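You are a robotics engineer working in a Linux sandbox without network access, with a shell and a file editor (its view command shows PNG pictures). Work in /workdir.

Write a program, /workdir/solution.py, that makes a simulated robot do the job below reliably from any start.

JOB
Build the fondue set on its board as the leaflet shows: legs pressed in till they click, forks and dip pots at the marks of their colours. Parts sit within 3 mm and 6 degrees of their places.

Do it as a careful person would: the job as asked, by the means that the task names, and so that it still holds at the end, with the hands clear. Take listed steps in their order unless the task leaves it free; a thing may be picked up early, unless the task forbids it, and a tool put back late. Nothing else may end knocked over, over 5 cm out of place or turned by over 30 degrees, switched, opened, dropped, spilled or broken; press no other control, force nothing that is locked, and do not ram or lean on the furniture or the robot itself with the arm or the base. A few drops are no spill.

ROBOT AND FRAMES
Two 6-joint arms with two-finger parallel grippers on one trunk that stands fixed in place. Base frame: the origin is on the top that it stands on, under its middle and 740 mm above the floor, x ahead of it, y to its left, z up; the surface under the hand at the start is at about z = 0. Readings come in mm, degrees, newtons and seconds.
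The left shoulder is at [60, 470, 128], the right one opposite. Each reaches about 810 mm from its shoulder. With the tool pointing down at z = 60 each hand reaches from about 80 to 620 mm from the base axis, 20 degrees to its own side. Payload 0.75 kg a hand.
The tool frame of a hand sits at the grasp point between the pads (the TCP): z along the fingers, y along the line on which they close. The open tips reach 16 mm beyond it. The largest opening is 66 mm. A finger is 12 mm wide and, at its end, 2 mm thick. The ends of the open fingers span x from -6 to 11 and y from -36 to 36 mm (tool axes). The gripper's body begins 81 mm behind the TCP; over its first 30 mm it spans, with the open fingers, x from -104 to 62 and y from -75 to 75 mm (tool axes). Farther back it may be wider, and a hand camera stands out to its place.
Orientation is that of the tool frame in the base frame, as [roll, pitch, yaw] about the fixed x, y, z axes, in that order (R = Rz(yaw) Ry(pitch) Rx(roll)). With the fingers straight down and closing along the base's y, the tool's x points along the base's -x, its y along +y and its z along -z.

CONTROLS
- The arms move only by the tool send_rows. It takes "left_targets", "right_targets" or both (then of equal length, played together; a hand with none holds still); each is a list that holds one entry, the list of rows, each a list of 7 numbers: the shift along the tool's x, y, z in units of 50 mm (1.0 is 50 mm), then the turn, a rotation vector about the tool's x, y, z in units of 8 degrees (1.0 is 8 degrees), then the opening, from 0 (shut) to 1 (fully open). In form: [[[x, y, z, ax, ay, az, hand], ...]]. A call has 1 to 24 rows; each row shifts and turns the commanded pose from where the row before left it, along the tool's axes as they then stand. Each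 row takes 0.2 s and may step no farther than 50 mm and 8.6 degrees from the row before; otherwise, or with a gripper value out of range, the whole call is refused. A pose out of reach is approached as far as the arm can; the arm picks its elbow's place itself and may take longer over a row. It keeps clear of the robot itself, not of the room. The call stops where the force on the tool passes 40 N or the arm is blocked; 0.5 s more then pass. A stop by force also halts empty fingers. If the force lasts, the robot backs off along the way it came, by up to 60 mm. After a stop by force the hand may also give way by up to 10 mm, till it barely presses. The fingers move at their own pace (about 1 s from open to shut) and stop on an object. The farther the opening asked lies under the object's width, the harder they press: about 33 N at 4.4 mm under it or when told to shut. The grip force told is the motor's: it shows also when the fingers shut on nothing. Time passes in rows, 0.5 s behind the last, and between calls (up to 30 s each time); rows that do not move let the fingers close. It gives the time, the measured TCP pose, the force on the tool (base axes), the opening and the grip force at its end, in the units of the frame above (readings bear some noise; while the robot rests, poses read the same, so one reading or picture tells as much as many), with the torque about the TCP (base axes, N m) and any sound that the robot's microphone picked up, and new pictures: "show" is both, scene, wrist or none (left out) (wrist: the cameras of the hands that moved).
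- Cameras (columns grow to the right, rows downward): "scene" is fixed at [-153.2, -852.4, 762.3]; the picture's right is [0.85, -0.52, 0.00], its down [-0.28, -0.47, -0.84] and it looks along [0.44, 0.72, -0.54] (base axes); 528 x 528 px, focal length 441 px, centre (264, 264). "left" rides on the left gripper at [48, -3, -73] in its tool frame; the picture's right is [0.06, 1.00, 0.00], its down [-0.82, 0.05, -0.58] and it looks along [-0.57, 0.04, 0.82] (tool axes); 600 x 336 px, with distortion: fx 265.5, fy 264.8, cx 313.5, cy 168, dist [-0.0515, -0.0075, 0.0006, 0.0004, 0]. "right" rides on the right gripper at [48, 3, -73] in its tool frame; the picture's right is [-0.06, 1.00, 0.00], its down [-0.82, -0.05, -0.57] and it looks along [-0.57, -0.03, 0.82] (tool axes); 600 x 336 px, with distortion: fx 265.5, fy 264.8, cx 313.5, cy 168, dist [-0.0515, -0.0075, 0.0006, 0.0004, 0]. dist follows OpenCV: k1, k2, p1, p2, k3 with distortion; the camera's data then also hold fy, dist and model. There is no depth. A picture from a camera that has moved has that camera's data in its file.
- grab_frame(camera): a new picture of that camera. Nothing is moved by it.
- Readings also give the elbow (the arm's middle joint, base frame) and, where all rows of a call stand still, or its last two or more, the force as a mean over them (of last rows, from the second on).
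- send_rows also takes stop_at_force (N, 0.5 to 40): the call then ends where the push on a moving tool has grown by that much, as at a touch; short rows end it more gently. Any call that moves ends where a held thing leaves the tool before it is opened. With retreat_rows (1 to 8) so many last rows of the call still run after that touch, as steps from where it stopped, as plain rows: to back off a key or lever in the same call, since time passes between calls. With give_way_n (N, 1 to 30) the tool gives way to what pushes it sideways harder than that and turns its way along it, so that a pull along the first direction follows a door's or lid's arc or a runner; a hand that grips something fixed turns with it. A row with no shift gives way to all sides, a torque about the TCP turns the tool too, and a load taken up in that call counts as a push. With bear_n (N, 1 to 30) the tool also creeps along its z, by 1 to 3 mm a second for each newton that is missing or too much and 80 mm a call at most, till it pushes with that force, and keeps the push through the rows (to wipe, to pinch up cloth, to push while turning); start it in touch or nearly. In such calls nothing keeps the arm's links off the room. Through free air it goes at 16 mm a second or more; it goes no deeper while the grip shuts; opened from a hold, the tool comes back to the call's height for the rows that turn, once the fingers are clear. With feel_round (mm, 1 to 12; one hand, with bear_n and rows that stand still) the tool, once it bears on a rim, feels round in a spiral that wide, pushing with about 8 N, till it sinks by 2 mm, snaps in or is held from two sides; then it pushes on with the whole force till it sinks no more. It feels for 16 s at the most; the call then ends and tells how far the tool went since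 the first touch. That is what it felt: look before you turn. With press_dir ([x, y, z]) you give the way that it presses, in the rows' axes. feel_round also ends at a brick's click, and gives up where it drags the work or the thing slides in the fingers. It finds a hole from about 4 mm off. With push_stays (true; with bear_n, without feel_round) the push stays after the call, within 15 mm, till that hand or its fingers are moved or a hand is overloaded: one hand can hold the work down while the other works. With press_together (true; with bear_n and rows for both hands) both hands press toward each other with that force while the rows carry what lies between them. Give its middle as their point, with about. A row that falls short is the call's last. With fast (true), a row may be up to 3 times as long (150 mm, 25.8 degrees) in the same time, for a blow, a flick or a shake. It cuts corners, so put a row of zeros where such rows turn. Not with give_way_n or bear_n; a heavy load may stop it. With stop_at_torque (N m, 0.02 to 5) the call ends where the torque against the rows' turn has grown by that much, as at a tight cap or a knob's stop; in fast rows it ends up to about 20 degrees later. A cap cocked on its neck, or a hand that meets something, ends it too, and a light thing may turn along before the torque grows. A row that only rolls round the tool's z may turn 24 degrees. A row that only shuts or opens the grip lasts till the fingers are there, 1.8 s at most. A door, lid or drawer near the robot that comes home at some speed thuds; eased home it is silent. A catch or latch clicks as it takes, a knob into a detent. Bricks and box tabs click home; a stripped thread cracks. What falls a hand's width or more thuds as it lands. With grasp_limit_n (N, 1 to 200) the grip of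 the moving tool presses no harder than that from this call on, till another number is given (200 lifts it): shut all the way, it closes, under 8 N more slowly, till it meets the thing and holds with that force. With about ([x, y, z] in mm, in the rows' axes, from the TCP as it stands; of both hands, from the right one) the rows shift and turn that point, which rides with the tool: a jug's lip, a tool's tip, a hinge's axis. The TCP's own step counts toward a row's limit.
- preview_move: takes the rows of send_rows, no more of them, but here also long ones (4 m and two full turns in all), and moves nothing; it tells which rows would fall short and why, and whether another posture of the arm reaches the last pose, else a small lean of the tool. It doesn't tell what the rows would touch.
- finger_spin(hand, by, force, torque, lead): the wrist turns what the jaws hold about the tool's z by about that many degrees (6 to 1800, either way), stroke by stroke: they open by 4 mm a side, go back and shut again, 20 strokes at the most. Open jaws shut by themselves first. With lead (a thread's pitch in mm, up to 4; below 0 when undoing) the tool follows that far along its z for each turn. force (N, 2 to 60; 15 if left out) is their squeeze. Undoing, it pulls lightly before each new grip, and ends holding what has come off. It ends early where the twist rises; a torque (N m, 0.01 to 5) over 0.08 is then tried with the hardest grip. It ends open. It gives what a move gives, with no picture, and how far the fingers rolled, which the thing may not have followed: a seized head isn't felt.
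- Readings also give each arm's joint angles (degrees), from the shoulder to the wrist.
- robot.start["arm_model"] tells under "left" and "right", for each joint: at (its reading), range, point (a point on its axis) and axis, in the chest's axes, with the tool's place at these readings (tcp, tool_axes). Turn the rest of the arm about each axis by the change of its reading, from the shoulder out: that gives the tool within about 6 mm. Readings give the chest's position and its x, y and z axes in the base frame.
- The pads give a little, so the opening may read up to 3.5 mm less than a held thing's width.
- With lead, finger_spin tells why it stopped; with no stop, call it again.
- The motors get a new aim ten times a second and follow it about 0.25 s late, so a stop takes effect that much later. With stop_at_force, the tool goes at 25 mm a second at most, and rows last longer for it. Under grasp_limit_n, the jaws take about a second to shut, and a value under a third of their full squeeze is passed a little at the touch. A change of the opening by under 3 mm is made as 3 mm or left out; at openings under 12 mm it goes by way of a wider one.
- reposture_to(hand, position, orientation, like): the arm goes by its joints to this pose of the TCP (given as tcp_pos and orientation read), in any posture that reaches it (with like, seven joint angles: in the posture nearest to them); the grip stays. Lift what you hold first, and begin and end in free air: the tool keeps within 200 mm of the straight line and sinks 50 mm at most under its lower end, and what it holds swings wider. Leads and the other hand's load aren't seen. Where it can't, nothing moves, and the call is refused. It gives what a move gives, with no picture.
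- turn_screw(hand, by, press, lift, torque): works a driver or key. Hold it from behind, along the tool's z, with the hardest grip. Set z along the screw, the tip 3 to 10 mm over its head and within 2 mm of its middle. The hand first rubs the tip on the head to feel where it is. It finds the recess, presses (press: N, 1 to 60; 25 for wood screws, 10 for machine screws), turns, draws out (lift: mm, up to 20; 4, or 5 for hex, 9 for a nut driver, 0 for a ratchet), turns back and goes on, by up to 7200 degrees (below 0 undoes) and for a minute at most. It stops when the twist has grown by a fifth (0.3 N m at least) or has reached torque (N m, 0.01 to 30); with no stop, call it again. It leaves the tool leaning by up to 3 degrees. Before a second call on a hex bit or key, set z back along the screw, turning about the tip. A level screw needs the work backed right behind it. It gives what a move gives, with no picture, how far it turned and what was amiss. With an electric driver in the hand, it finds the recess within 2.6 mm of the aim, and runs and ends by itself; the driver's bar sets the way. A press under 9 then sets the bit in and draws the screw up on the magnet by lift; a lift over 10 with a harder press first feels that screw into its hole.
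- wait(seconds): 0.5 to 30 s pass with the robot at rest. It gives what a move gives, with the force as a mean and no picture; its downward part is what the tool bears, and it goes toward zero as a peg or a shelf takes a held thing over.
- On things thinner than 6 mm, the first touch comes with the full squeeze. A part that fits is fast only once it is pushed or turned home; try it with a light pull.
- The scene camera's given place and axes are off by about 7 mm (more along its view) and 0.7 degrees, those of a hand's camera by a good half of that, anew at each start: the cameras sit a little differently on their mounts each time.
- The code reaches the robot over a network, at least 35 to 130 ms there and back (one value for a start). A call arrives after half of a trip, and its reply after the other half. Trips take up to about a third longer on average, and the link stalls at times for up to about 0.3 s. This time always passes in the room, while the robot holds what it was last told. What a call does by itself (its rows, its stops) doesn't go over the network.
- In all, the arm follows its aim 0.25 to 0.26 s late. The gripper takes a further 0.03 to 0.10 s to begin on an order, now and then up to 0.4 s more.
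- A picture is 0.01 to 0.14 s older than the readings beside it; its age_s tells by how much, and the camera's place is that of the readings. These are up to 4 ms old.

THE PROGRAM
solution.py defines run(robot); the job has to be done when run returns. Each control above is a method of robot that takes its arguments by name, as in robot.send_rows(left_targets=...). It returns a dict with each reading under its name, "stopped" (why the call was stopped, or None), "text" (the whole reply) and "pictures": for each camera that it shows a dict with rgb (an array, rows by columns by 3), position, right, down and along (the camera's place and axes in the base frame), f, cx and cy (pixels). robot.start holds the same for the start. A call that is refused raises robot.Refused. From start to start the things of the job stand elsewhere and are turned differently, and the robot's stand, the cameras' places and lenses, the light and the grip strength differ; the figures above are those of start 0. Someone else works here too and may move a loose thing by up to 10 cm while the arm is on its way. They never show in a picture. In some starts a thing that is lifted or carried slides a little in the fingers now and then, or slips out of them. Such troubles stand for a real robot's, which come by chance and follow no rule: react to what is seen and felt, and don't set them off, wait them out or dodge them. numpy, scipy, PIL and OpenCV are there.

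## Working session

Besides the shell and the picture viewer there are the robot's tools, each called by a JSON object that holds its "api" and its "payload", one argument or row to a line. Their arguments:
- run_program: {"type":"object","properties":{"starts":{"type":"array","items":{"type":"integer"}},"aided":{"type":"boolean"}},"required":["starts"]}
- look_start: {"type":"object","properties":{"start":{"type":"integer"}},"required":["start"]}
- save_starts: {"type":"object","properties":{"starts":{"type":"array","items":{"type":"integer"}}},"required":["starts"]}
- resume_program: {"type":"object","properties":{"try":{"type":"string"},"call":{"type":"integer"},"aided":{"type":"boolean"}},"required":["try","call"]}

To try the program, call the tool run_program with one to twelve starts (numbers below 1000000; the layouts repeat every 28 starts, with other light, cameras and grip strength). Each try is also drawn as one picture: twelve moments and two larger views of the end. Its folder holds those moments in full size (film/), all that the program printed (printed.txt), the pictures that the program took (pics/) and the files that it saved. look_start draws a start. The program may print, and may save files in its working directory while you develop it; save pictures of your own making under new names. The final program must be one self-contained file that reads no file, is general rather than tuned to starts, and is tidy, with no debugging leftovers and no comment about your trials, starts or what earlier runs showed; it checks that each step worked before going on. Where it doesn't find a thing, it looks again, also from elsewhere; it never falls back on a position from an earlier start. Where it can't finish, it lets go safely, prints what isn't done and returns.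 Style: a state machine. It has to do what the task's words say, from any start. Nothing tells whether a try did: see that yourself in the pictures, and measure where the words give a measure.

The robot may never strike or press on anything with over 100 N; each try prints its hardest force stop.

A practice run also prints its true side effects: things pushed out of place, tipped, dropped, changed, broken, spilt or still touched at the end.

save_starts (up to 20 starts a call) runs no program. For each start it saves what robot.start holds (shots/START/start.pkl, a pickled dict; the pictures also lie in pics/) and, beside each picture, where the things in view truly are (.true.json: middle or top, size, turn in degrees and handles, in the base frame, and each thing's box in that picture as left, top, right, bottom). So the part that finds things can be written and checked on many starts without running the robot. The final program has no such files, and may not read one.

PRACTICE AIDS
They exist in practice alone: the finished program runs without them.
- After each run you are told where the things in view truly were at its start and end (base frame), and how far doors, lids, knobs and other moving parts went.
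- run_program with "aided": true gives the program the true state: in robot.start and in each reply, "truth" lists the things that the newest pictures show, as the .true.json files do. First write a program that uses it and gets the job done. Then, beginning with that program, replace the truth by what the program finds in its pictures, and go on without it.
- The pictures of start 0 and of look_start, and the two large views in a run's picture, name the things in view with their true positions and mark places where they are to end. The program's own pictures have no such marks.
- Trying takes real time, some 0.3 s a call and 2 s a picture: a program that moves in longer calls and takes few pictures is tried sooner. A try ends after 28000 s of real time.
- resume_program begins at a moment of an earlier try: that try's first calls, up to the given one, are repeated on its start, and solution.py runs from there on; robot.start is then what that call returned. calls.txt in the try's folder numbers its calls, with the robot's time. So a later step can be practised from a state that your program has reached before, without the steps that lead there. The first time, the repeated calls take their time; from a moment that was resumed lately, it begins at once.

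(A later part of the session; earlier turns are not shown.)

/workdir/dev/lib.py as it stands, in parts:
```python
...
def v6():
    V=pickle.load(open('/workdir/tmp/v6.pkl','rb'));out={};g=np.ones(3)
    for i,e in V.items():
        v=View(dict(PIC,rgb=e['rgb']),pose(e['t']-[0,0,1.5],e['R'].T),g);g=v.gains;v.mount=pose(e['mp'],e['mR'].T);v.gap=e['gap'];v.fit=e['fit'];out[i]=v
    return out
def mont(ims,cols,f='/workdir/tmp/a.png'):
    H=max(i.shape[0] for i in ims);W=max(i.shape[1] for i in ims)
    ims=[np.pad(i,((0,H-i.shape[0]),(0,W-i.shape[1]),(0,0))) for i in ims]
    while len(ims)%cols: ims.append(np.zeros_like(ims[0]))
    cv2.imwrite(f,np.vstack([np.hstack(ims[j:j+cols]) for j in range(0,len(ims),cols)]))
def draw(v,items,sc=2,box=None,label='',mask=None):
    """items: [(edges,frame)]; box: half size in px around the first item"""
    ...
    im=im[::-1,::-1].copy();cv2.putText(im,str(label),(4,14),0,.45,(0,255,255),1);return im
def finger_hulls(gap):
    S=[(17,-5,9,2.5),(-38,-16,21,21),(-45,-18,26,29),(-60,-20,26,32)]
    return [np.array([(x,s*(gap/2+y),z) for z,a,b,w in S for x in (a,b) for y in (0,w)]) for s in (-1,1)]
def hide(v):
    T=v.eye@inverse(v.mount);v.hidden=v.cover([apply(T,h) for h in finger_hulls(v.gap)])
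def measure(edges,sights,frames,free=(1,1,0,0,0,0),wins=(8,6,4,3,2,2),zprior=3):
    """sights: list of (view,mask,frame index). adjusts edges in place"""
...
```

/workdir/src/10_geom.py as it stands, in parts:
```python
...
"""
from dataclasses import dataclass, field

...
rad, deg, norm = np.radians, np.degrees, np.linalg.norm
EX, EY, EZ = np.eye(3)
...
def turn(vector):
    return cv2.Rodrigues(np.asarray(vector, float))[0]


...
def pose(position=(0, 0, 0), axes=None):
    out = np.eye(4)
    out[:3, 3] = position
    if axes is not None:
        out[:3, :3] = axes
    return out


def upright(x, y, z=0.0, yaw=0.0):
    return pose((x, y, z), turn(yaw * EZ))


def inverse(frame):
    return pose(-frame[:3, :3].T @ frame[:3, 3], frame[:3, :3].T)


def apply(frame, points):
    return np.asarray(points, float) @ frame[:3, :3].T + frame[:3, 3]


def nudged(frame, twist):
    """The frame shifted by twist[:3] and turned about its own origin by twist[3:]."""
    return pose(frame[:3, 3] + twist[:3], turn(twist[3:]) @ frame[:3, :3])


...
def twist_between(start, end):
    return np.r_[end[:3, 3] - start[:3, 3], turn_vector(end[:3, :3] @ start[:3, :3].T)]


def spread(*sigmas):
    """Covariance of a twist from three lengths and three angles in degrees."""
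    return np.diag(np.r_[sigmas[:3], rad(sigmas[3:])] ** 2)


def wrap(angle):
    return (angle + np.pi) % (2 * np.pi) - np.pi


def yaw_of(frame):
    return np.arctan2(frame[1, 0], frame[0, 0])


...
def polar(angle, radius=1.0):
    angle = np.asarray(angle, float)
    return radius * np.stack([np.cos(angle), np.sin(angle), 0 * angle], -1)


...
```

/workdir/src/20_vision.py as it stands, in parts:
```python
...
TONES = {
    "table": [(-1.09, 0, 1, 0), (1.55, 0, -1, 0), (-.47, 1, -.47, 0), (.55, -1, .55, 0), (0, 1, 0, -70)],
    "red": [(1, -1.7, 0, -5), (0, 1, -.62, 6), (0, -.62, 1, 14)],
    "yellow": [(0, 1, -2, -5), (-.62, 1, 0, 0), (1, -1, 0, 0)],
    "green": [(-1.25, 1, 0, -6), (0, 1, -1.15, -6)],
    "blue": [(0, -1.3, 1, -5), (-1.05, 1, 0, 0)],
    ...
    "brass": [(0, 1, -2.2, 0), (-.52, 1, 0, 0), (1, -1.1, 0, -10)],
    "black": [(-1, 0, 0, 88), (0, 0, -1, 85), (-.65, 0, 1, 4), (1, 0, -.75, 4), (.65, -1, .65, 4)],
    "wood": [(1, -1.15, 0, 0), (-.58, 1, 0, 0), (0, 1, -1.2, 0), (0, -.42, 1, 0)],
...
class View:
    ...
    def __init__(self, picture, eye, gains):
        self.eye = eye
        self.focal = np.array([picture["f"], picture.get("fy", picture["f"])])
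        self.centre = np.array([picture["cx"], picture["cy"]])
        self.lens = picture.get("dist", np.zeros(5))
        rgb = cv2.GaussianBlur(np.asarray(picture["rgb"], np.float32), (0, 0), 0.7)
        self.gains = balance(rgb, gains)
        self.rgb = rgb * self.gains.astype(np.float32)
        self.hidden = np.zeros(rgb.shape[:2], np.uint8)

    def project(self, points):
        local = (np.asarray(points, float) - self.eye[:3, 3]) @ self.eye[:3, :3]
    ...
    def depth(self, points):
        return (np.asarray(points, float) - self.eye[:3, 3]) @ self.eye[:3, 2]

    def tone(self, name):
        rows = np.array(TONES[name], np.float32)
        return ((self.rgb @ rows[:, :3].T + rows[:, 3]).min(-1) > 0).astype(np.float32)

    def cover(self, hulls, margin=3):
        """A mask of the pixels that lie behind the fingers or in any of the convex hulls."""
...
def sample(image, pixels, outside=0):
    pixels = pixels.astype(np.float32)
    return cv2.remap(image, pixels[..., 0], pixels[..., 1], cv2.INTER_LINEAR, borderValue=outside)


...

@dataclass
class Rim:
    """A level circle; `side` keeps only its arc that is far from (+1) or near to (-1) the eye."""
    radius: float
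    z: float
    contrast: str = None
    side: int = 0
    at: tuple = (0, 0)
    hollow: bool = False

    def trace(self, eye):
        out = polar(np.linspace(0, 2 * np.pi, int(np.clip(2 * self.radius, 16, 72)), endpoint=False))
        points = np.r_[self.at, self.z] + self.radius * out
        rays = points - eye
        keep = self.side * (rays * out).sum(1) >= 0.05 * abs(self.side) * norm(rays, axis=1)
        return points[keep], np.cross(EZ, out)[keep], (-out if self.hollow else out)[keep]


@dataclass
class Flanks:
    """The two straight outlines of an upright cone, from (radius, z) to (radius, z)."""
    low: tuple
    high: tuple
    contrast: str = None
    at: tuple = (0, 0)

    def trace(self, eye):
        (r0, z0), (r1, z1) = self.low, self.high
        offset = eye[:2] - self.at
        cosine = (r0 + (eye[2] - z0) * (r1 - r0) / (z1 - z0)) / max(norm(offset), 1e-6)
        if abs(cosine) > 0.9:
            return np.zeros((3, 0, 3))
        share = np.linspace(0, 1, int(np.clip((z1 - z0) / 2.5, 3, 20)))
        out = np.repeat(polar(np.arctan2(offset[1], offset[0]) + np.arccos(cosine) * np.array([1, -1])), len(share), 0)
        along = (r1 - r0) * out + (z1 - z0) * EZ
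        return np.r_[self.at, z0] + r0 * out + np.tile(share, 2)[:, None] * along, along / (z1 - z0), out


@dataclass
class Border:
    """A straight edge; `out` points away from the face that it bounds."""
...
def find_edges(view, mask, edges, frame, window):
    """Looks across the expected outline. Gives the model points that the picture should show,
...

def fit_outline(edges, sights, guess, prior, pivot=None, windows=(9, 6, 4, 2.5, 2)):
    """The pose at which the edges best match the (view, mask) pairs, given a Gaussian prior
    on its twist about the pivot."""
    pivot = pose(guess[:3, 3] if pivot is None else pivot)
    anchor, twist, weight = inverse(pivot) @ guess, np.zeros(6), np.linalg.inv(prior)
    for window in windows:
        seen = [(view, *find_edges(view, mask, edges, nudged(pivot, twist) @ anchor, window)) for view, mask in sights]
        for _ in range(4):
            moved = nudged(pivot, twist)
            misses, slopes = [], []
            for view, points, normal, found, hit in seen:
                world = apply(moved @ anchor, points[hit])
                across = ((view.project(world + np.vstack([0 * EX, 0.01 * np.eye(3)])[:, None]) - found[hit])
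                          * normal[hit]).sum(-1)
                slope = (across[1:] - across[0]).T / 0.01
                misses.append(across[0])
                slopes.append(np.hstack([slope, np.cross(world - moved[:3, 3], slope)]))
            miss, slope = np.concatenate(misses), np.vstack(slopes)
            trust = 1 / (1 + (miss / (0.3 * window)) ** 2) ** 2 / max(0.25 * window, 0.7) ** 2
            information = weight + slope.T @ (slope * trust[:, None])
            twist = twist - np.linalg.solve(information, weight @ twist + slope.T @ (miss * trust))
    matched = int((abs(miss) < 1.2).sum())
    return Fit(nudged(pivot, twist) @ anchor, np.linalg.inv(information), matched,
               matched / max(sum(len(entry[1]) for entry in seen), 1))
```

View /workdir/tmp/a.png

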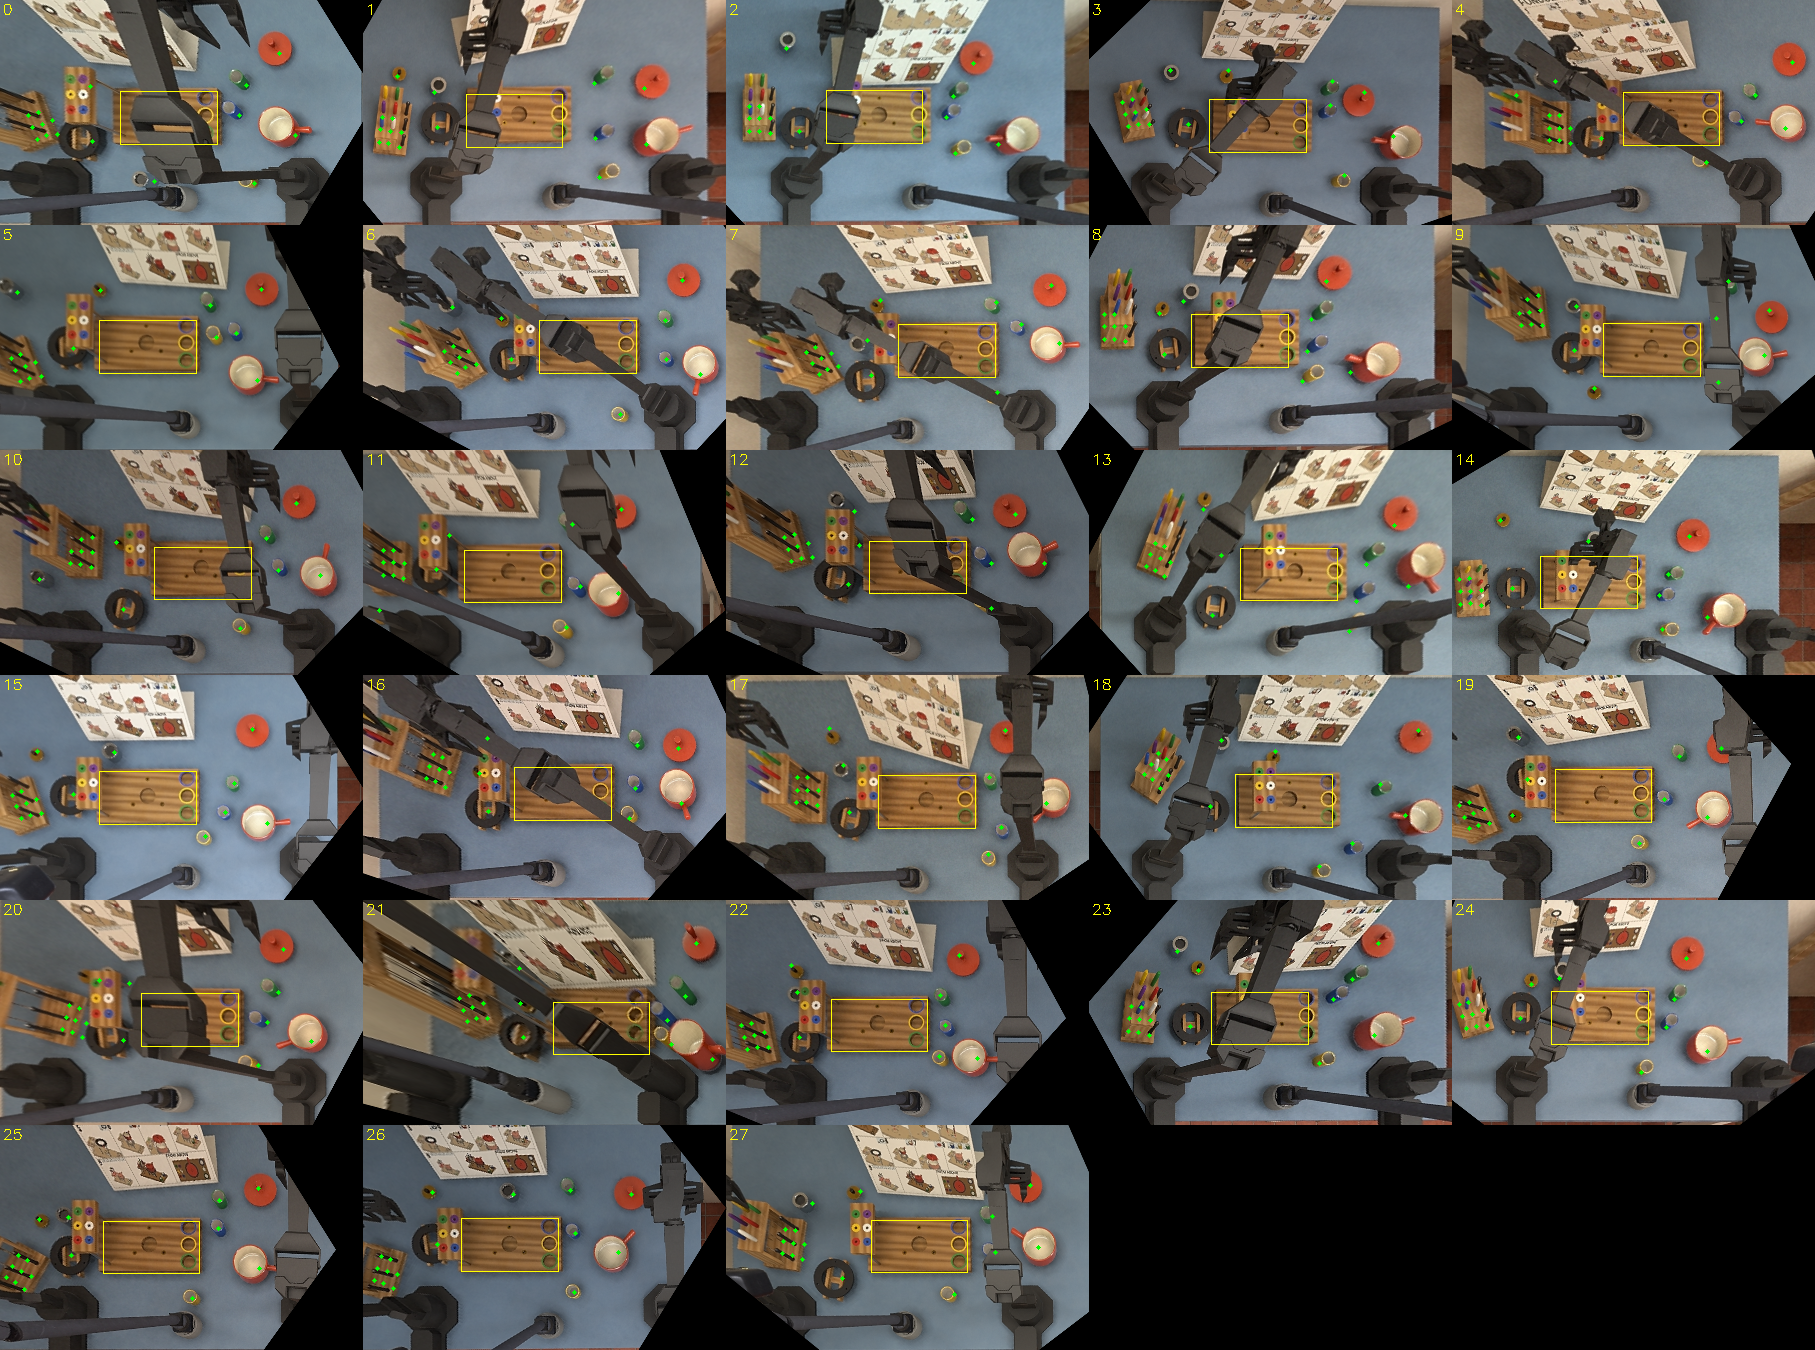

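```bash
cd /workdir
python3 - <<'E'
import re
s=open('/workdir/src/20_vision.py').read()
a=s.index('@dataclass\nclass Rim');b=s.index('@dataclass\nclass Fit')
s=s[:a]+'''@dataclass
class Edge:
    """A piece of outline. `shape` gives its points, tangents and outward directions for an eye."""
    shape: object
    contrast: str = None
    frame: np.ndarray = field(default_factory=pose)

    def trace(self, eye):
        points, along, out = self.shape(apply(inverse(self.frame), eye))
        return apply(self.frame, points), along @ self.frame[:3, :3].T, out @ self.frame[:3, :3].T


def rim(radius, z, contrast=None, side=0, hollow=False):
    """A level circle; `side` keeps only its arc that is far from (+1) or near to (-1) the eye."""
    out = polar(np.linspace(0, 2 * np.pi, int(np.clip(2 * radius, 16, 72)), endpoint=False))
    points = z * EZ + radius * out

    def shape(eye):
        rays = points - eye
        keep = side * (rays * out).sum(1) >= 0.05 * abs(side) * norm(rays, axis=1)
        return points[keep], np.cross(EZ, out)[keep], (-out if hollow else out)[keep]
    return Edge(shape, contrast)


def flanks(r0, z0, r1, z1, contrast=None):
    """The two straight outlines of an upright cone."""
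    share = np.linspace(0, 1, int(np.clip((z1 - z0) / 2.5, 3, 20)))

    def shape(eye):
        cosine = (r0 + (eye[2] - z0) * (r1 - r0) / (z1 - z0)) / max(norm(eye[:2]), 1e-6)
        if abs(cosine) > 0.9:
            return np.zeros((3, 0, 3))
        out = np.repeat(polar(np.arctan2(eye[1], eye[0]) + np.arccos(cosine) * np.array([1, -1])), len(share), 0)
        along = (r1 - r0) * out + (z1 - z0) * EZ
        return z0 * EZ + r0 * out + np.tile(share, 2)[:, None] * along, along / (z1 - z0), out
    return Edge(shape, contrast)


def border(start, end, out, contrast=None):
    """A straight edge; `out` points away from the face that it bounds."""
    along = np.subtract(end, start)
    points = np.linspace(start, end, int(np.clip(norm(along) / 4, 6, 24)))
    return Edge(lambda eye: (points, 0 * points + along / norm(along), 0 * points + out), contrast)


def carried(items, frame):
    """Copies of edges or solids, taken along by a frame."""
    return [replace(item, frame=frame @ item.frame) for item in items]


'''+s[b:]
s=s.replace('''def fit_outline(edges, sights, guess, prior, pivot=None, windows=(9, 6, 4, 2.5, 2)):
    """The pose at which the edges best match the (view, mask) pairs, given a Gaussian prior
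    on its twist about the pivot."""''','''def fit_outline(sights, guess, prior, pivot=None, windows=(9, 6, 4, 2.5, 2)):
    """The pose that best matches the (view, mask, edges) sights, given a Gaussian prior on its
    twist about the pivot."""''')
s=s.replace('''        seen = [(view, *find_edges(view, mask, edges, nudged(pivot, twist) @ anchor, window)) for view, mask in sights]''','''        seen = [(sight[0], *find_edges(*sight, nudged(pivot, twist) @ anchor, window)) for sight in sights]''')
s=s.replace('''    "black": [(-1, 0, 0, 88), (0, 0, -1, 85), (-.65, 0, 1, 4), (1, 0, -.75, 4), (.65, -1, .65, 4)],''','''    "black": [(0, -1, 0, 120), (-.72, 0, 1, 3), (1, 0, -.93, 2), (.58, -1, .58, 3)],''')
s=s.replace('''        self.hidden = np.zeros(rgb.shape[:2], np.uint8)
''','''        self.hidden = np.zeros(rgb.shape[:2], np.uint8)
        self.tones = {}
''')
s=s.replace('''        rows = np.array(TONES[name], np.float32)
        return ((self.rgb @ rows[:, :3].T + rows[:, 3]).min(-1) > 0).astype(np.float32)
''','''        if name not in self.tones:
            rows = np.array(TONES[name], np.float32)
            self.tones[name] = ((self.rgb @ rows[:, :3].T + rows[:, 3]).min(-1) > 0).astype(np.uint8)
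        return self.tones[name]
''')
s+='''

# ---------------------------------------------------------------- searching by colours

@dataclass
class Sign:
    """Points of a thing that show a tone or, if it isn't `wanted`, don't."""
    points: np.ndarray
    tone: str
    wanted: bool = True


def circles(z, *radii, count=10):
    return np.vstack([z * EZ + polar(2 * np.pi * (np.arange(count) + k / 2) / count, radius)
                      for k, radius in enumerate(radii)])


def places_around(centre, reach, step, yaws=(0,)):
    """Rows of x, y and yaw on a grid."""
    axes = [middle + np.arange(-half, half + step / 2, step) for middle, half in zip(centre, np.ones(2) * reach)]
    return np.stack(np.meshgrid(*axes, yaws), -1).reshape(-1, 3)


def agreement(sign, sights, places, z=0.0):
    """For each place, the share of the sign's visible points that look as they should."""
    cos, sin = np.cos(places[:, 2:]), np.sin(places[:, 2:])
    x, y, height = sign.points.T
    points = np.stack([places[:, :1] + cos * x - sin * y, places[:, 1:2] + sin * x + cos * y, 0 * cos + height + z], -1)
    right, shown = np.zeros((2, len(places)))
    for view, mask in sights:
        column, row = np.moveaxis(view.project(points).round().astype(int), -1, 0)
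        visible = (column >= 0) & (column < mask.shape[1]) & (row >= 0) & (row < mask.shape[0])
        column, row = column * visible, row * visible
        weight = visible * (mask[row, column] == 0) * np.minimum(1, (350 / np.maximum(view.depth(points), 1)) ** 2)
        right += (weight * (view.tone(sign.tone)[row, column] == sign.wanted)).mean(1)
        shown += weight.mean(1)
    return right / np.maximum(shown, 0.3)


def best_places(signs, sights, places, z=0.0, count=1, apart=30):
    """The (score, frame) pairs of the places where all signs hold best."""
    score = np.ones(len(places))
    for sign in signs:
        score *= 0.1 + 0.9 * agreement(sign, sights, places, z)
        keep = np.argsort(-score)[:max(3000, len(score) // 12)]
        score, places = score[keep], places[keep]
    found = []
    while len(places) and len(found) < count:
        near = norm(places[:, :2] - places[0, :2], axis=1) < apart
        peak = near & (score >= 0.9 * score[0]) & (abs(wrap(places[:, 2] - places[0, 2])) < 0.3)
        yaw = places[0, 2] + wrap(places[peak, 2] - places[0, 2]).mean()
        found.append((score[0] ** (1 / len(signs)), upright(*places[peak, :2].mean(0), z, yaw)))
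        score, places = score[~near], places[~near]
    return found
'''
open('/workdir/src/20_vision.py','w').write(s)
g=open('/workdir/src/10_geom.py').read().replace('from dataclasses import dataclass, field','from dataclasses import dataclass, field, replace\nfrom enum import Enum, auto\nfrom itertools import combinations, product')
open('/workdir/src/10_geom.py','w').write(g)
E
cat > src/30_models.py <<'E'


# ---------------------------------------------------------------- solids

@dataclass
class Solid:
    """A box or, if `round`, a cylinder along its z, given by its middle and half sizes."""
    half: np.ndarray
    round: bool
    frame: np.ndarray

    def distance(self, points):
        beyond = abs((points - self.frame[:3, 3]) @ self.frame[:3, :3])
        if self.round:
            beyond = np.stack([np.hypot(beyond[..., 0], beyond[..., 1]), beyond[..., 2]], -1)
        beyond -= self.half[-beyond.shape[-1]:]
        return norm(np.maximum(beyond, 0), axis=-1) + np.minimum(beyond.max(-1), 0)

    def surface(self, step=12):
        counts = np.ceil(2 * self.half / step).astype(int) + 1
        if self.round:
            points = np.vstack([circles(z, self.half[0], count=3 * counts[0] + 3)
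                                for z in np.linspace(-1, 1, counts[2]) * self.half[2]])
            return apply(self.frame, points)
        grid = np.array(list(product(*[np.linspace(-1, 1, count) for count in counts])))
        return apply(self.frame, grid[abs(grid).max(1) == 1] * self.half)

    @property
    def top(self):
        return self.surface(40)[:, 2].max()


def box(x0, x1, y0, y1, z0, z1):
    low, high = np.array([x0, y0, z0], float), np.array([x1, y1, z1], float)
    return Solid((high - low) / 2, False, pose((high + low) / 2))


def post(radius, z0, z1, x=0.0, y=0.0):
    return Solid(np.array([radius, radius, (z1 - z0) / 2]), True, pose((x, y, (z0 + z1) / 2)))


def clearance(points, solids):
    """The least distance from each set of points (the last but one axis) to the solids or the table."""
    least = points[..., 2].min(-1)
    low, high = points.reshape(-1, 3).min(0) - 40, points.reshape(-1, 3).max(0) + 40
    for solid in solids:
        extent = abs(solid.frame[:3, :3]) @ solid.half
        if (solid.frame[:3, 3] + extent > low).all() and (solid.frame[:3, 3] - extent < high).all():
            least = np.minimum(least, solid.distance(points).min(-1))
    return np.minimum(least, 40)


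# ---------------------------------------------------------------- the gripper, in the tool's frame

FULL_GAP = 66.0
PAD_X = 2.0
GRIPPER_BODY = np.vstack([box(-104, 62, -75, 75, -141, -81).surface(), box(36, 62, -20, 20, -81, -63).surface(),
                          post(36, -235, -141).surface(24)])


def finger_points(gap):
    """Points on the two fingers, from sections given as z, least x, greatest x and thickness."""
    sections = np.array([(18, -5, 9, 2.5), (-38, -15, 21, 21), (-45, -17, 26, 29), (-81, -24, 26, 42)])
    depths = np.r_[np.linspace(18, -38, 8), -45, -57, -69]
    least, most, thick = (np.interp(-depths, -sections[:, 0], sections[:, k]) for k in (1, 2, 3))
    return [np.array([(x, side * (gap / 2 + y), z) for z, a, b, c in zip(depths, least, most, thick)
                      for x in (a, (a + b) / 2, b) for y in (0, c)]) for side in (-1, 1)]


def finger_edges(gap):
    lines = [((-3.9, 1.2, 15), (-13.5, 1.2, -38), -EY), ((8.6, 0.9, 14), (18, 15.7, -25), EY + EZ),
             ((6.5, 0.3, 16.6), (-1.7, 1.1, 18.8), EZ - EY)]
    return [border((start + gap / 2 * EY) * (1, side, 1), (end + gap / 2 * EY) * (1, side, 1), out * (1, side, 1), "dark")
            for start, end, out in lines for side in (-1, 1)]


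# ---------------------------------------------------------------- the fixtures

BOARD_TOP, RECESS_FLOOR, BRIDGE_TOP = 22.0, 11.0, 130.0
FORK_MARKS = {"purple": (50, 135), "white": (0, 135), "blue": (-50, 135),
              "green": (50, 175), "yellow": (0, 175), "red": (-50, 175)}
DIP_MARKS = {"blue": (68, -155), "yellow": (0, -155), "green": (-68, -155)}
SOCKETS = polar(rad([0, 240, 120]), 66)[:, :2]

BOARD = [box(-105, 105, -186, 200, 0, BOARD_TOP), box(-90, 90, 115, 195, 118, BRIDGE_TOP),
         post(5, BOARD_TOP, 118, 78, 155), post(5, BOARD_TOP, 118, -78, 155)]
BOARD_EDGES = [
    rim(31, 22.2, "dark"), border((105, -180, 22), (105, 190, 22), EX), border((-105, -180, 22), (-105, 190, 22), -EX),
    *(edge for at in SOCKETS for edge in carried([rim(4.15, 22.5, "dark"), rim(8.9, 22.7)], upright(*at))),
    *(edge for colour, at in DIP_MARKS.items()
      for edge in carried([rim(31, 22.5, colour), rim(25.3, 22.5, colour, hollow=True)], upright(*at)))]
BRIDGE_EDGES = [
    *(border((x, 118, 130.3), (x, 192, 130.3), np.sign(x) * EX) for x in (-90, 90)),
    *(border((-85, y, 130.3), (85, y, 130.3), np.sign(y - 155) * EY) for y in (115, 195)),
    *(edge for colour, at in FORK_MARKS.items()
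      for edge in carried([rim(14.9, 130.9, colour), rim(4.75, 130.9, "dark")], upright(*at)))]
BRIDGE_SIGNS = [Sign(circles(131, 10, count=6) + (*FORK_MARKS[colour], 0), colour)
                for colour in ("purple", "green", "blue", "red", "yellow", "white")]
DIP_MARK_SIGNS = [Sign(circles(22.5, 28, count=14) + (*at, 0), colour) for colour, at in DIP_MARKS.items()]

RACK = [box(-100, 100, -62, 65, 0, 20), box(-90, 90, -20, 60, 116, 128),
        box(-90, -76, -16, 56, 20, 116), box(76, 90, -16, 56, 20, 116)]
RACK_FORKS = {"purple": (0, 40), "green": (50, 0), "red": (0, 0), "blue": (-50, 40), "yellow": (50, 40),
              "white": (-50, 0)}
RACK_LEGS = [(-60, -44), (0, -44), (60, -44)]
RACK_SIGNS = [Sign(np.linspace((*at, 135), (*at, 182), 5), colour) for colour, at in RACK_FORKS.items()]

RING_STAND = [box(-81, 81, -34, 34, 0, 18)]

LEAFLET = [box(0, 190, -215, 215, 0, 5), *carried([box(0, 40, -215, 215, 0, 320)], pose(axes=turn(rad(14) * EY)))]
LEAFLET_SIGNS = [Sign(np.linspace((2, -200, 6), (2, 200, 6), 12), "cream"),
                 Sign(np.linspace((-12, -200, 0), (-12, 200, 0), 12), "cream", False),
                 Sign(np.array([(x, y, 0) for x in (0, 10) for y in (-225, 225)]), "cream", False)]

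# In the robot's base frame: the arms' feet, the scene camera's stand and the limits of the working space.
ROBOT = [*(post(radius, 0, top, 60, y) for y in (-470, 470) for radius, top in ((108, 20), (78, 170))),
         post(60, 0, 120, -22), post(35, 0, 500, -22), box(-200, -30, -400, 400, 0, 600),
         box(-200, 900, 800, 900, 0, 900), box(850, 900, -900, 900, 0, 900)]


# ---------------------------------------------------------------- the parts

@dataclass
class Kind:
    """What a part looks like and how it is handled. Its frame stands upright under its middle."""
    edges: list
    solids: list
    signs: list
    pinch: tuple        # radius and height of the point between the pads
    depth: float        # how far that point lies beyond the TCP
    width: float        # what the fingers close on
    opening: float      # the gap with which they come and go
    leans: tuple        # degrees, the best first
    sink: float         # how deep it enters its seat
    turns: int = 24     # its symmetry
    marks: list = field(default_factory=list)   # signs that tell which way it is turned


HANDLE = pose((0, 0, 40), turn(rad(82) * EY))

BURNER = Kind([rim(20.2, 35, "dark"), rim(29.7, 34.8)], [post(30, 0, 35)],
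              [Sign(circles(35, 25), "cream"), Sign(circles(33, 6, 13, count=6), "black"),
               Sign(circles(35, 38), "cream", False), Sign(circles(35, 40), "black", False)],
              (0, 24), 8, 60, 66, (5, 15, 25, -5), 11)
SNUFFER = Kind([rim(26.7, 9.3, "brass", 1), rim(26.6, 7.6, "brass", -1), rim(7.1, 23.6, "dark", 1),
                flanks(7, 14, 7.2, 22, "dark")], [post(27, 0, 10), post(8, 10, 24)],
               [Sign(circles(9, 20), "brass"), Sign(circles(22, 2, count=3), "black"),
                Sign(circles(9, 34), "brass", False)],
               (0, 19), 9.5, 14.4, 34, (5, 15, 25, -5), 8)
LEG = Kind([flanks(6.3, 21, 6.3, 72, "dark"), rim(7.6, 11, "dark", -1), rim(7.8, 81, "dark", 1)],
           [post(8, 11, 81), post(3.5, 0, 87)], [Sign(np.linspace(18 * EZ, 76 * EZ, 8), "black")],
           (0, 58), 6, 12.6, 32, (10, 20, 0, 28, 35, -22), 11)
RING = Kind([rim(76.8, 6, "dark", 1), rim(76.8, 0.3, "dark", -1), rim(45.4, 6, "dark", -1, True),
             rim(45.2, 1, "dark", 1, True),
             *(edge for at in SOCKETS for edge in carried([rim(3.4, 6)], upright(*at)))], [post(77, 0, 6)],
            [Sign(circles(6, 54, 70), "black"), Sign(circles(6, 87, count=14), "black", False),
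             Sign(circles(6, 12, 30, count=6), "black", False)],
            (61, 3), 10, 31.5, 48, (0, 10, 20), 6, 3)
POT = Kind([rim(59.9, 62.2, "red", hollow=True), rim(64.6, 62.8, "red", 1), flanks(62, 20, 64.3, 57, "red"),
            rim(62.4, 16, "red", -1), *carried([flanks(8, 72, 10, 118, "red")], HANDLE)],
           [post(65, 0, 63), *carried([post(11, 62, 124)], HANDLE)],
           [Sign(circles(62, 62.3, count=16), "red"), Sign(circles(62, 25, 50), "cream"),
            Sign(circles(62, 90), "red", False)],
           (61.5, 45), 2, 5, 28, (0, 10, 20), 8, 1,
           [Sign(apply(HANDLE, np.linspace(85 * EZ, 118 * EZ, 6)), "red")])
LID = Kind([rim(65.2, 11.2, "red", 1), rim(64.5, 7.2, "red", -1), rim(11.7, 39.5, "red", 1)],
           [post(65, 0, 14), post(35, 14, 22), post(13, 22, 40)],
           [Sign(circles(14, 30, 56), "red"), Sign(circles(10, 76, count=14), "red", False)],
           (0, 35), 8, 24, 46, (5, 15, 25, 35), 8)


def dip_kind(colour):
    return Kind([rim(22.4, 37.6, colour, hollow=True), rim(25.9, 38.2, colour, 1), flanks(22.9, 8, 25.5, 33, colour),
                 rim(23, 1.8, colour, -1)], [post(26, 0, 38)],
                [Sign(circles(37, 24.3, count=14), colour), Sign(circles(37, 7, 16, count=6), "cream"),
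                 Sign(circles(37, 45), colour, False)],
                (0, 28), 5, 51, 66, (5, 15, 25, -5), 11)


def fork_kind(colour):
    return Kind([flanks(6.95, 106, 6.9, 135, colour), flanks(6.9, 135, 6.25, 155, colour), rim(5, 159.7, colour, 1),
                 rim(6.2, 102, colour, -1)], [post(7, 102, 160), post(2, 0, 102)],
                [Sign(np.linspace(108 * EZ, 156 * EZ, 8), colour)],
                (0, 128), 6, 13.8, 28, (5, 13, -3, 20), 104)


@dataclass(eq=False)
class Part:
    name: str
    kind: Kind
    seat: np.ndarray
    frame: np.ndarray = None
    placed: bool = False

    @property
    def solids(self):
        return [] if self.frame is None else carried(self.kind.solids, self.frame)


def parts_in_order():
    return [Part("burner", BURNER, upright(0, 0, RECESS_FLOOR)),
            Part("snuffer", SNUFFER, upright(0, 0, RECESS_FLOOR + 27.5)),
            *(Part(f"leg {number}", LEG, upright(*at, BOARD_TOP - 11)) for number, at in enumerate(SOCKETS, 1)),
            Part("trivet ring", RING, upright(0, 0, 92)),
            Part("pot", POT, upright(0, 0, 90)),
            Part("lid", LID, upright(0, 0, 145)),
            *(Part(f"{colour} dip pot", dip_kind(colour), upright(*at, RECESS_FLOOR))
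              for colour, at in DIP_MARKS.items()),
            *(Part(f"{colour} fork", fork_kind(colour), upright(*at, BRIDGE_TOP - 102))
              for colour, at in FORK_MARKS.items())]
E
python3 - <<'E'
s=open('/workdir/dev/lib.py').read()
a=s.index('def finger_hulls');s=s[:a]
s+='''def hide(v):
    T=v.eye@inverse(v.mount);v.hidden=v.cover([apply(T,h) for h in finger_points(v.gap)])
'''
open('/workdir/dev/lib.py','w').write(s)
E
cat > tmp/t.py <<'E'
import sys;sys.path.insert(0,'dev')
from lib import *
import time
V=v6();ims=[]
for v in V.values(): hide(v)
P={p.name:p for p in parts_in_order()}
S=[(v,v.cover([s.surface(40) for s in BOARD])) for i,v in V.items() if i in (2,5,6,7,10,13,14,17,35,36,41,44,47,50,59,68,137,138,139,140,141,142,143,144,162,171)]
F={}
for n in ('burner','snuffer','trivet ring','pot','lid','blue dip pot','yellow dip pot','green dip pot'):
    t=time.time();z=18 if 'ring' in n else 0
    c=best_places(P[n].kind.signs,S,places_around((0,0),(340,750),8),z,count=3)
    print(n,[(round(s,2),f[:2,3].round()) for s,f in c],round(time.time()-t,1));F[n]=c[0][1]
t=time.time();c=best_places(RACK_SIGNS,S,places_around((0,450),(200,250),8,rad(np.arange(-60,61,6))));print(c[0][0],c[0][1][:2,3],deg(yaw_of(c[0][1])),time.time()-t)
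t=time.time();c=best_places(LEAFLET_SIGNS,S,places_around((250,50),(130,200),10,rad(np.arange(-30,31,3))));print(c[0][0],c[0][1][:2,3],deg(yaw_of(c[0][1])),time.time()-t)
for i in (53,156,248):
    v=V[i];T=v.eye@inverse(v.mount);f=fit_outline([(v,0*v.hidden,finger_edges(v.gap))],nudged(T,[5,-4,3,0,0,0]),spread(5,5,5,.3,.3,.3),v.eye[:3,3],windows=(30,20,12,6,3,2));print(i,twist_between(T,f.frame),f.share)
    if i<200: ims.append(draw(v,[(finger_edges(v.gap),f.frame)],1))
s,f=best_places(POT.marks,S,places_around(F['pot'][:2,3],0,1,rad(np.arange(0,360,3))))[0];print(s,deg(yaw_of(f)))
r=fit_outline([(V[i],V[i].hidden,POT.edges) for i in (143,144,147,150,153)],f,spread(5,5,1,1,1,10));print(r.frame[:3,3],deg(yaw_of(r.frame)),r.share)
for i in (143,147,150,144): ims.append(draw(V[i],[(POT.edges,r.frame)],1.5,112))
mont(ims,3)
E
rm -f tmp/a.png; python3 tmp/t.py
```

```text
burner [(np.float64(0.94), array([-248.,   82.])), (np.float64(0.8), array([ 132., -286.])), (np.float64(0.74), array([  28., -262.]))] 1.4
snuffer [(np.float64(0.96), array([132., 338.])), (np.float64(0.57), array([-271., -313.])), (np.float64(0.57), array([ 88., 742.]))] 0.8
trivet ring [(np.float64(0.95), array([-84., 330.])), (np.float64(0.76), array([-128.,  430.])), (np.float64(0.75), array([-96., 446.]))] 1.0
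pot [(np.float64(0.65), array([ -60., -450.])), (np.float64(0.61), array([300., 146.])), (np.float64(0.6), array([ -76., -422.]))] 1.1
lid [(np.float64(0.98), array([ 264., -418.])), (np.float64(0.74), array([ 244., -440.])), (np.float64(0.74), array([ 260., -385.]))] 0.9
blue dip pot [(np.float64(0.7), array([  20., -254.])), (np.float64(0.49), array([212.,  74.])), (np.float64(0.47), array([244.,  98.]))] 1.0
yellow dip pot [(np.float64(0.61), array([-248., -330.])), (np.float64(0.54), array([224.,  58.])), (np.float64(0.51), array([ 73., 733.]))] 1.0
green dip pot [(np.float64(0.77), array([ 132., -286.])), (np.float64(0.47), array([225.,  67.])), (np.float64(0.47), array([316.,   2.]))] 1.0
0.9354790809649477 [-16. 528.] 18.0 1.7422914505004883
0.9822865002079562 [210. 110.] -5.250000000000002 0.7732887268066406
53 [ 0.31 -0.34 -0.69  0.   -0.   -0.  ] 0.8793103448275862
156 [-0.    0.48 -0.57 -0.    0.    0.  ] 0.8793103448275862
248 [-0.5   0.19 -1.09 -0.    0.    0.  ] 0.7413793103448276
0.9036597789586361 -96.0
[ -57.48 -451.46   -0.25] -98.01714288796786 0.7642928786359077
```

View /workdir/tmp/a.png

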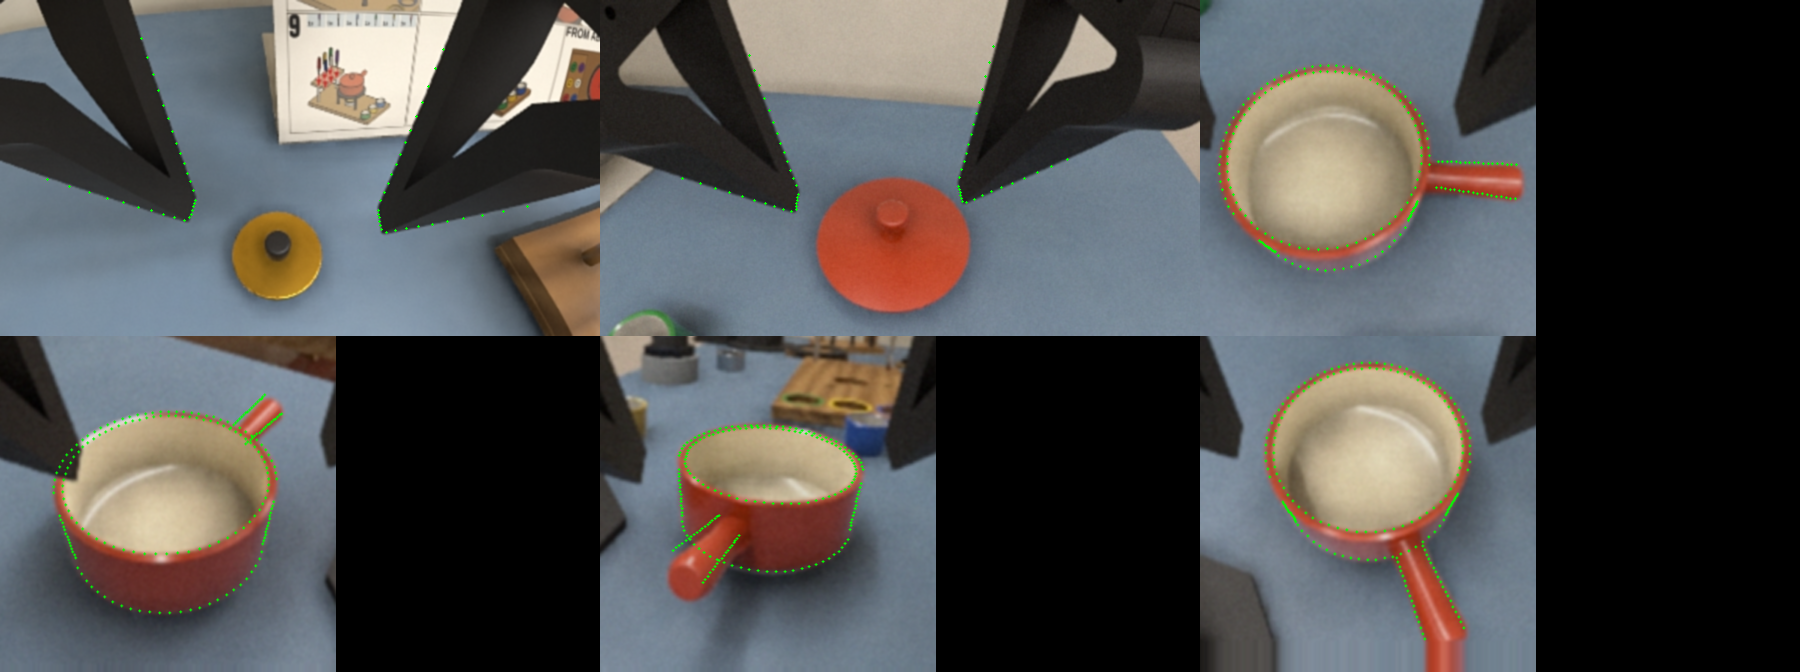

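```bash
cd /workdir; cat > tmp/t.py <<'E'
import sys;sys.path.insert(0,'dev')
from lib import *
V=v6();ims=[]
for v in V.values(): hide(v)
F=upright(-57.5,-451.5,0,rad(-97.5));I=(143,144,147,150,153,2,13)
for r0,r1 in ((7.5,9),(8,9.5),(8.5,9.5),(8,8),(9,9)):
    r=fit_outline([(V[i],V[i].hidden,[flanks(r0,8,r1,54,'red')]) for i in I],F@pose((65,0,46),turn(rad(88)*EY)),spread(2,2,6,6,6,2),windows=(12,9,6,4,3,2))
    H=inverse(F)@r.frame;print(r0,r1,H[:3,3],H[:3,2],r.share,r.matched)
# pot bottom & lid from low views
for i in (150,153,2,13,65):
    ims.append(draw(V[i],[([rim(62.4,16,side=-1),rim(55,8,side=-1),rim(44,0,side=-1)],F)],4,70 if i>100 else 40))
mont(ims,3)
E
rm -f tmp/a.png; python3 tmp/t.py
```

```text
7.5 9 [63.73  1.19 43.64] [ 1.   -0.03  0.07] 0.2920353982300885 66
8 9.5 [63.82 -0.17 42.32] [0.99 0.03 0.13] 0.4484304932735426 100
8.5 9.5 [64.   -0.39 42.6 ] [0.99 0.03 0.12] 0.5112107623318386 114
8 8 [64.99 -0.44 45.52] [ 1.   -0.02  0.05] 0.3087557603686636 67
9 9 [65.1  -0.58 41.46] [0.99 0.05 0.15] 0.45701357466063347 101
```

```bash
cd /workdir; cat > tmp/t.py <<'E'
import sys;sys.path.insert(0,'dev')
from lib import *
from scipy.optimize import least_squares
V=v6();ims=[]
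F=upright(-57.5,-451.5,0,rad(-97.5))
def side(i,sc=5):
    v=V[i];A,Z=np.meshgrid(np.arange(-70,135,1/sc),np.arange(75,-15,-1/sc))
    im=sample(np.clip(v.rgb*1.2,0,255).astype(np.uint8),v.project(apply(F,np.stack([A,0*A,Z],-1))))[...,::-1].copy()
    for x in range(-70,135,10):
        for z in range(-10,75,10): cv2.circle(im,((x+70)*sc,(75-z)*sc),2 if x%50==0 and z%50==0 else 1,(0,255,255),-1)
    cv2.putText(im,f'{i} {apply(inverse(F),v.eye[:3,3]).round()}',(4,14),0,.45,(0,255,255),1);return im
mont([side(i,4) for i in (143,147,144,150)],2)
E
rm -f tmp/a.png; python3 tmp/t.py
```

```text
(no output)
```

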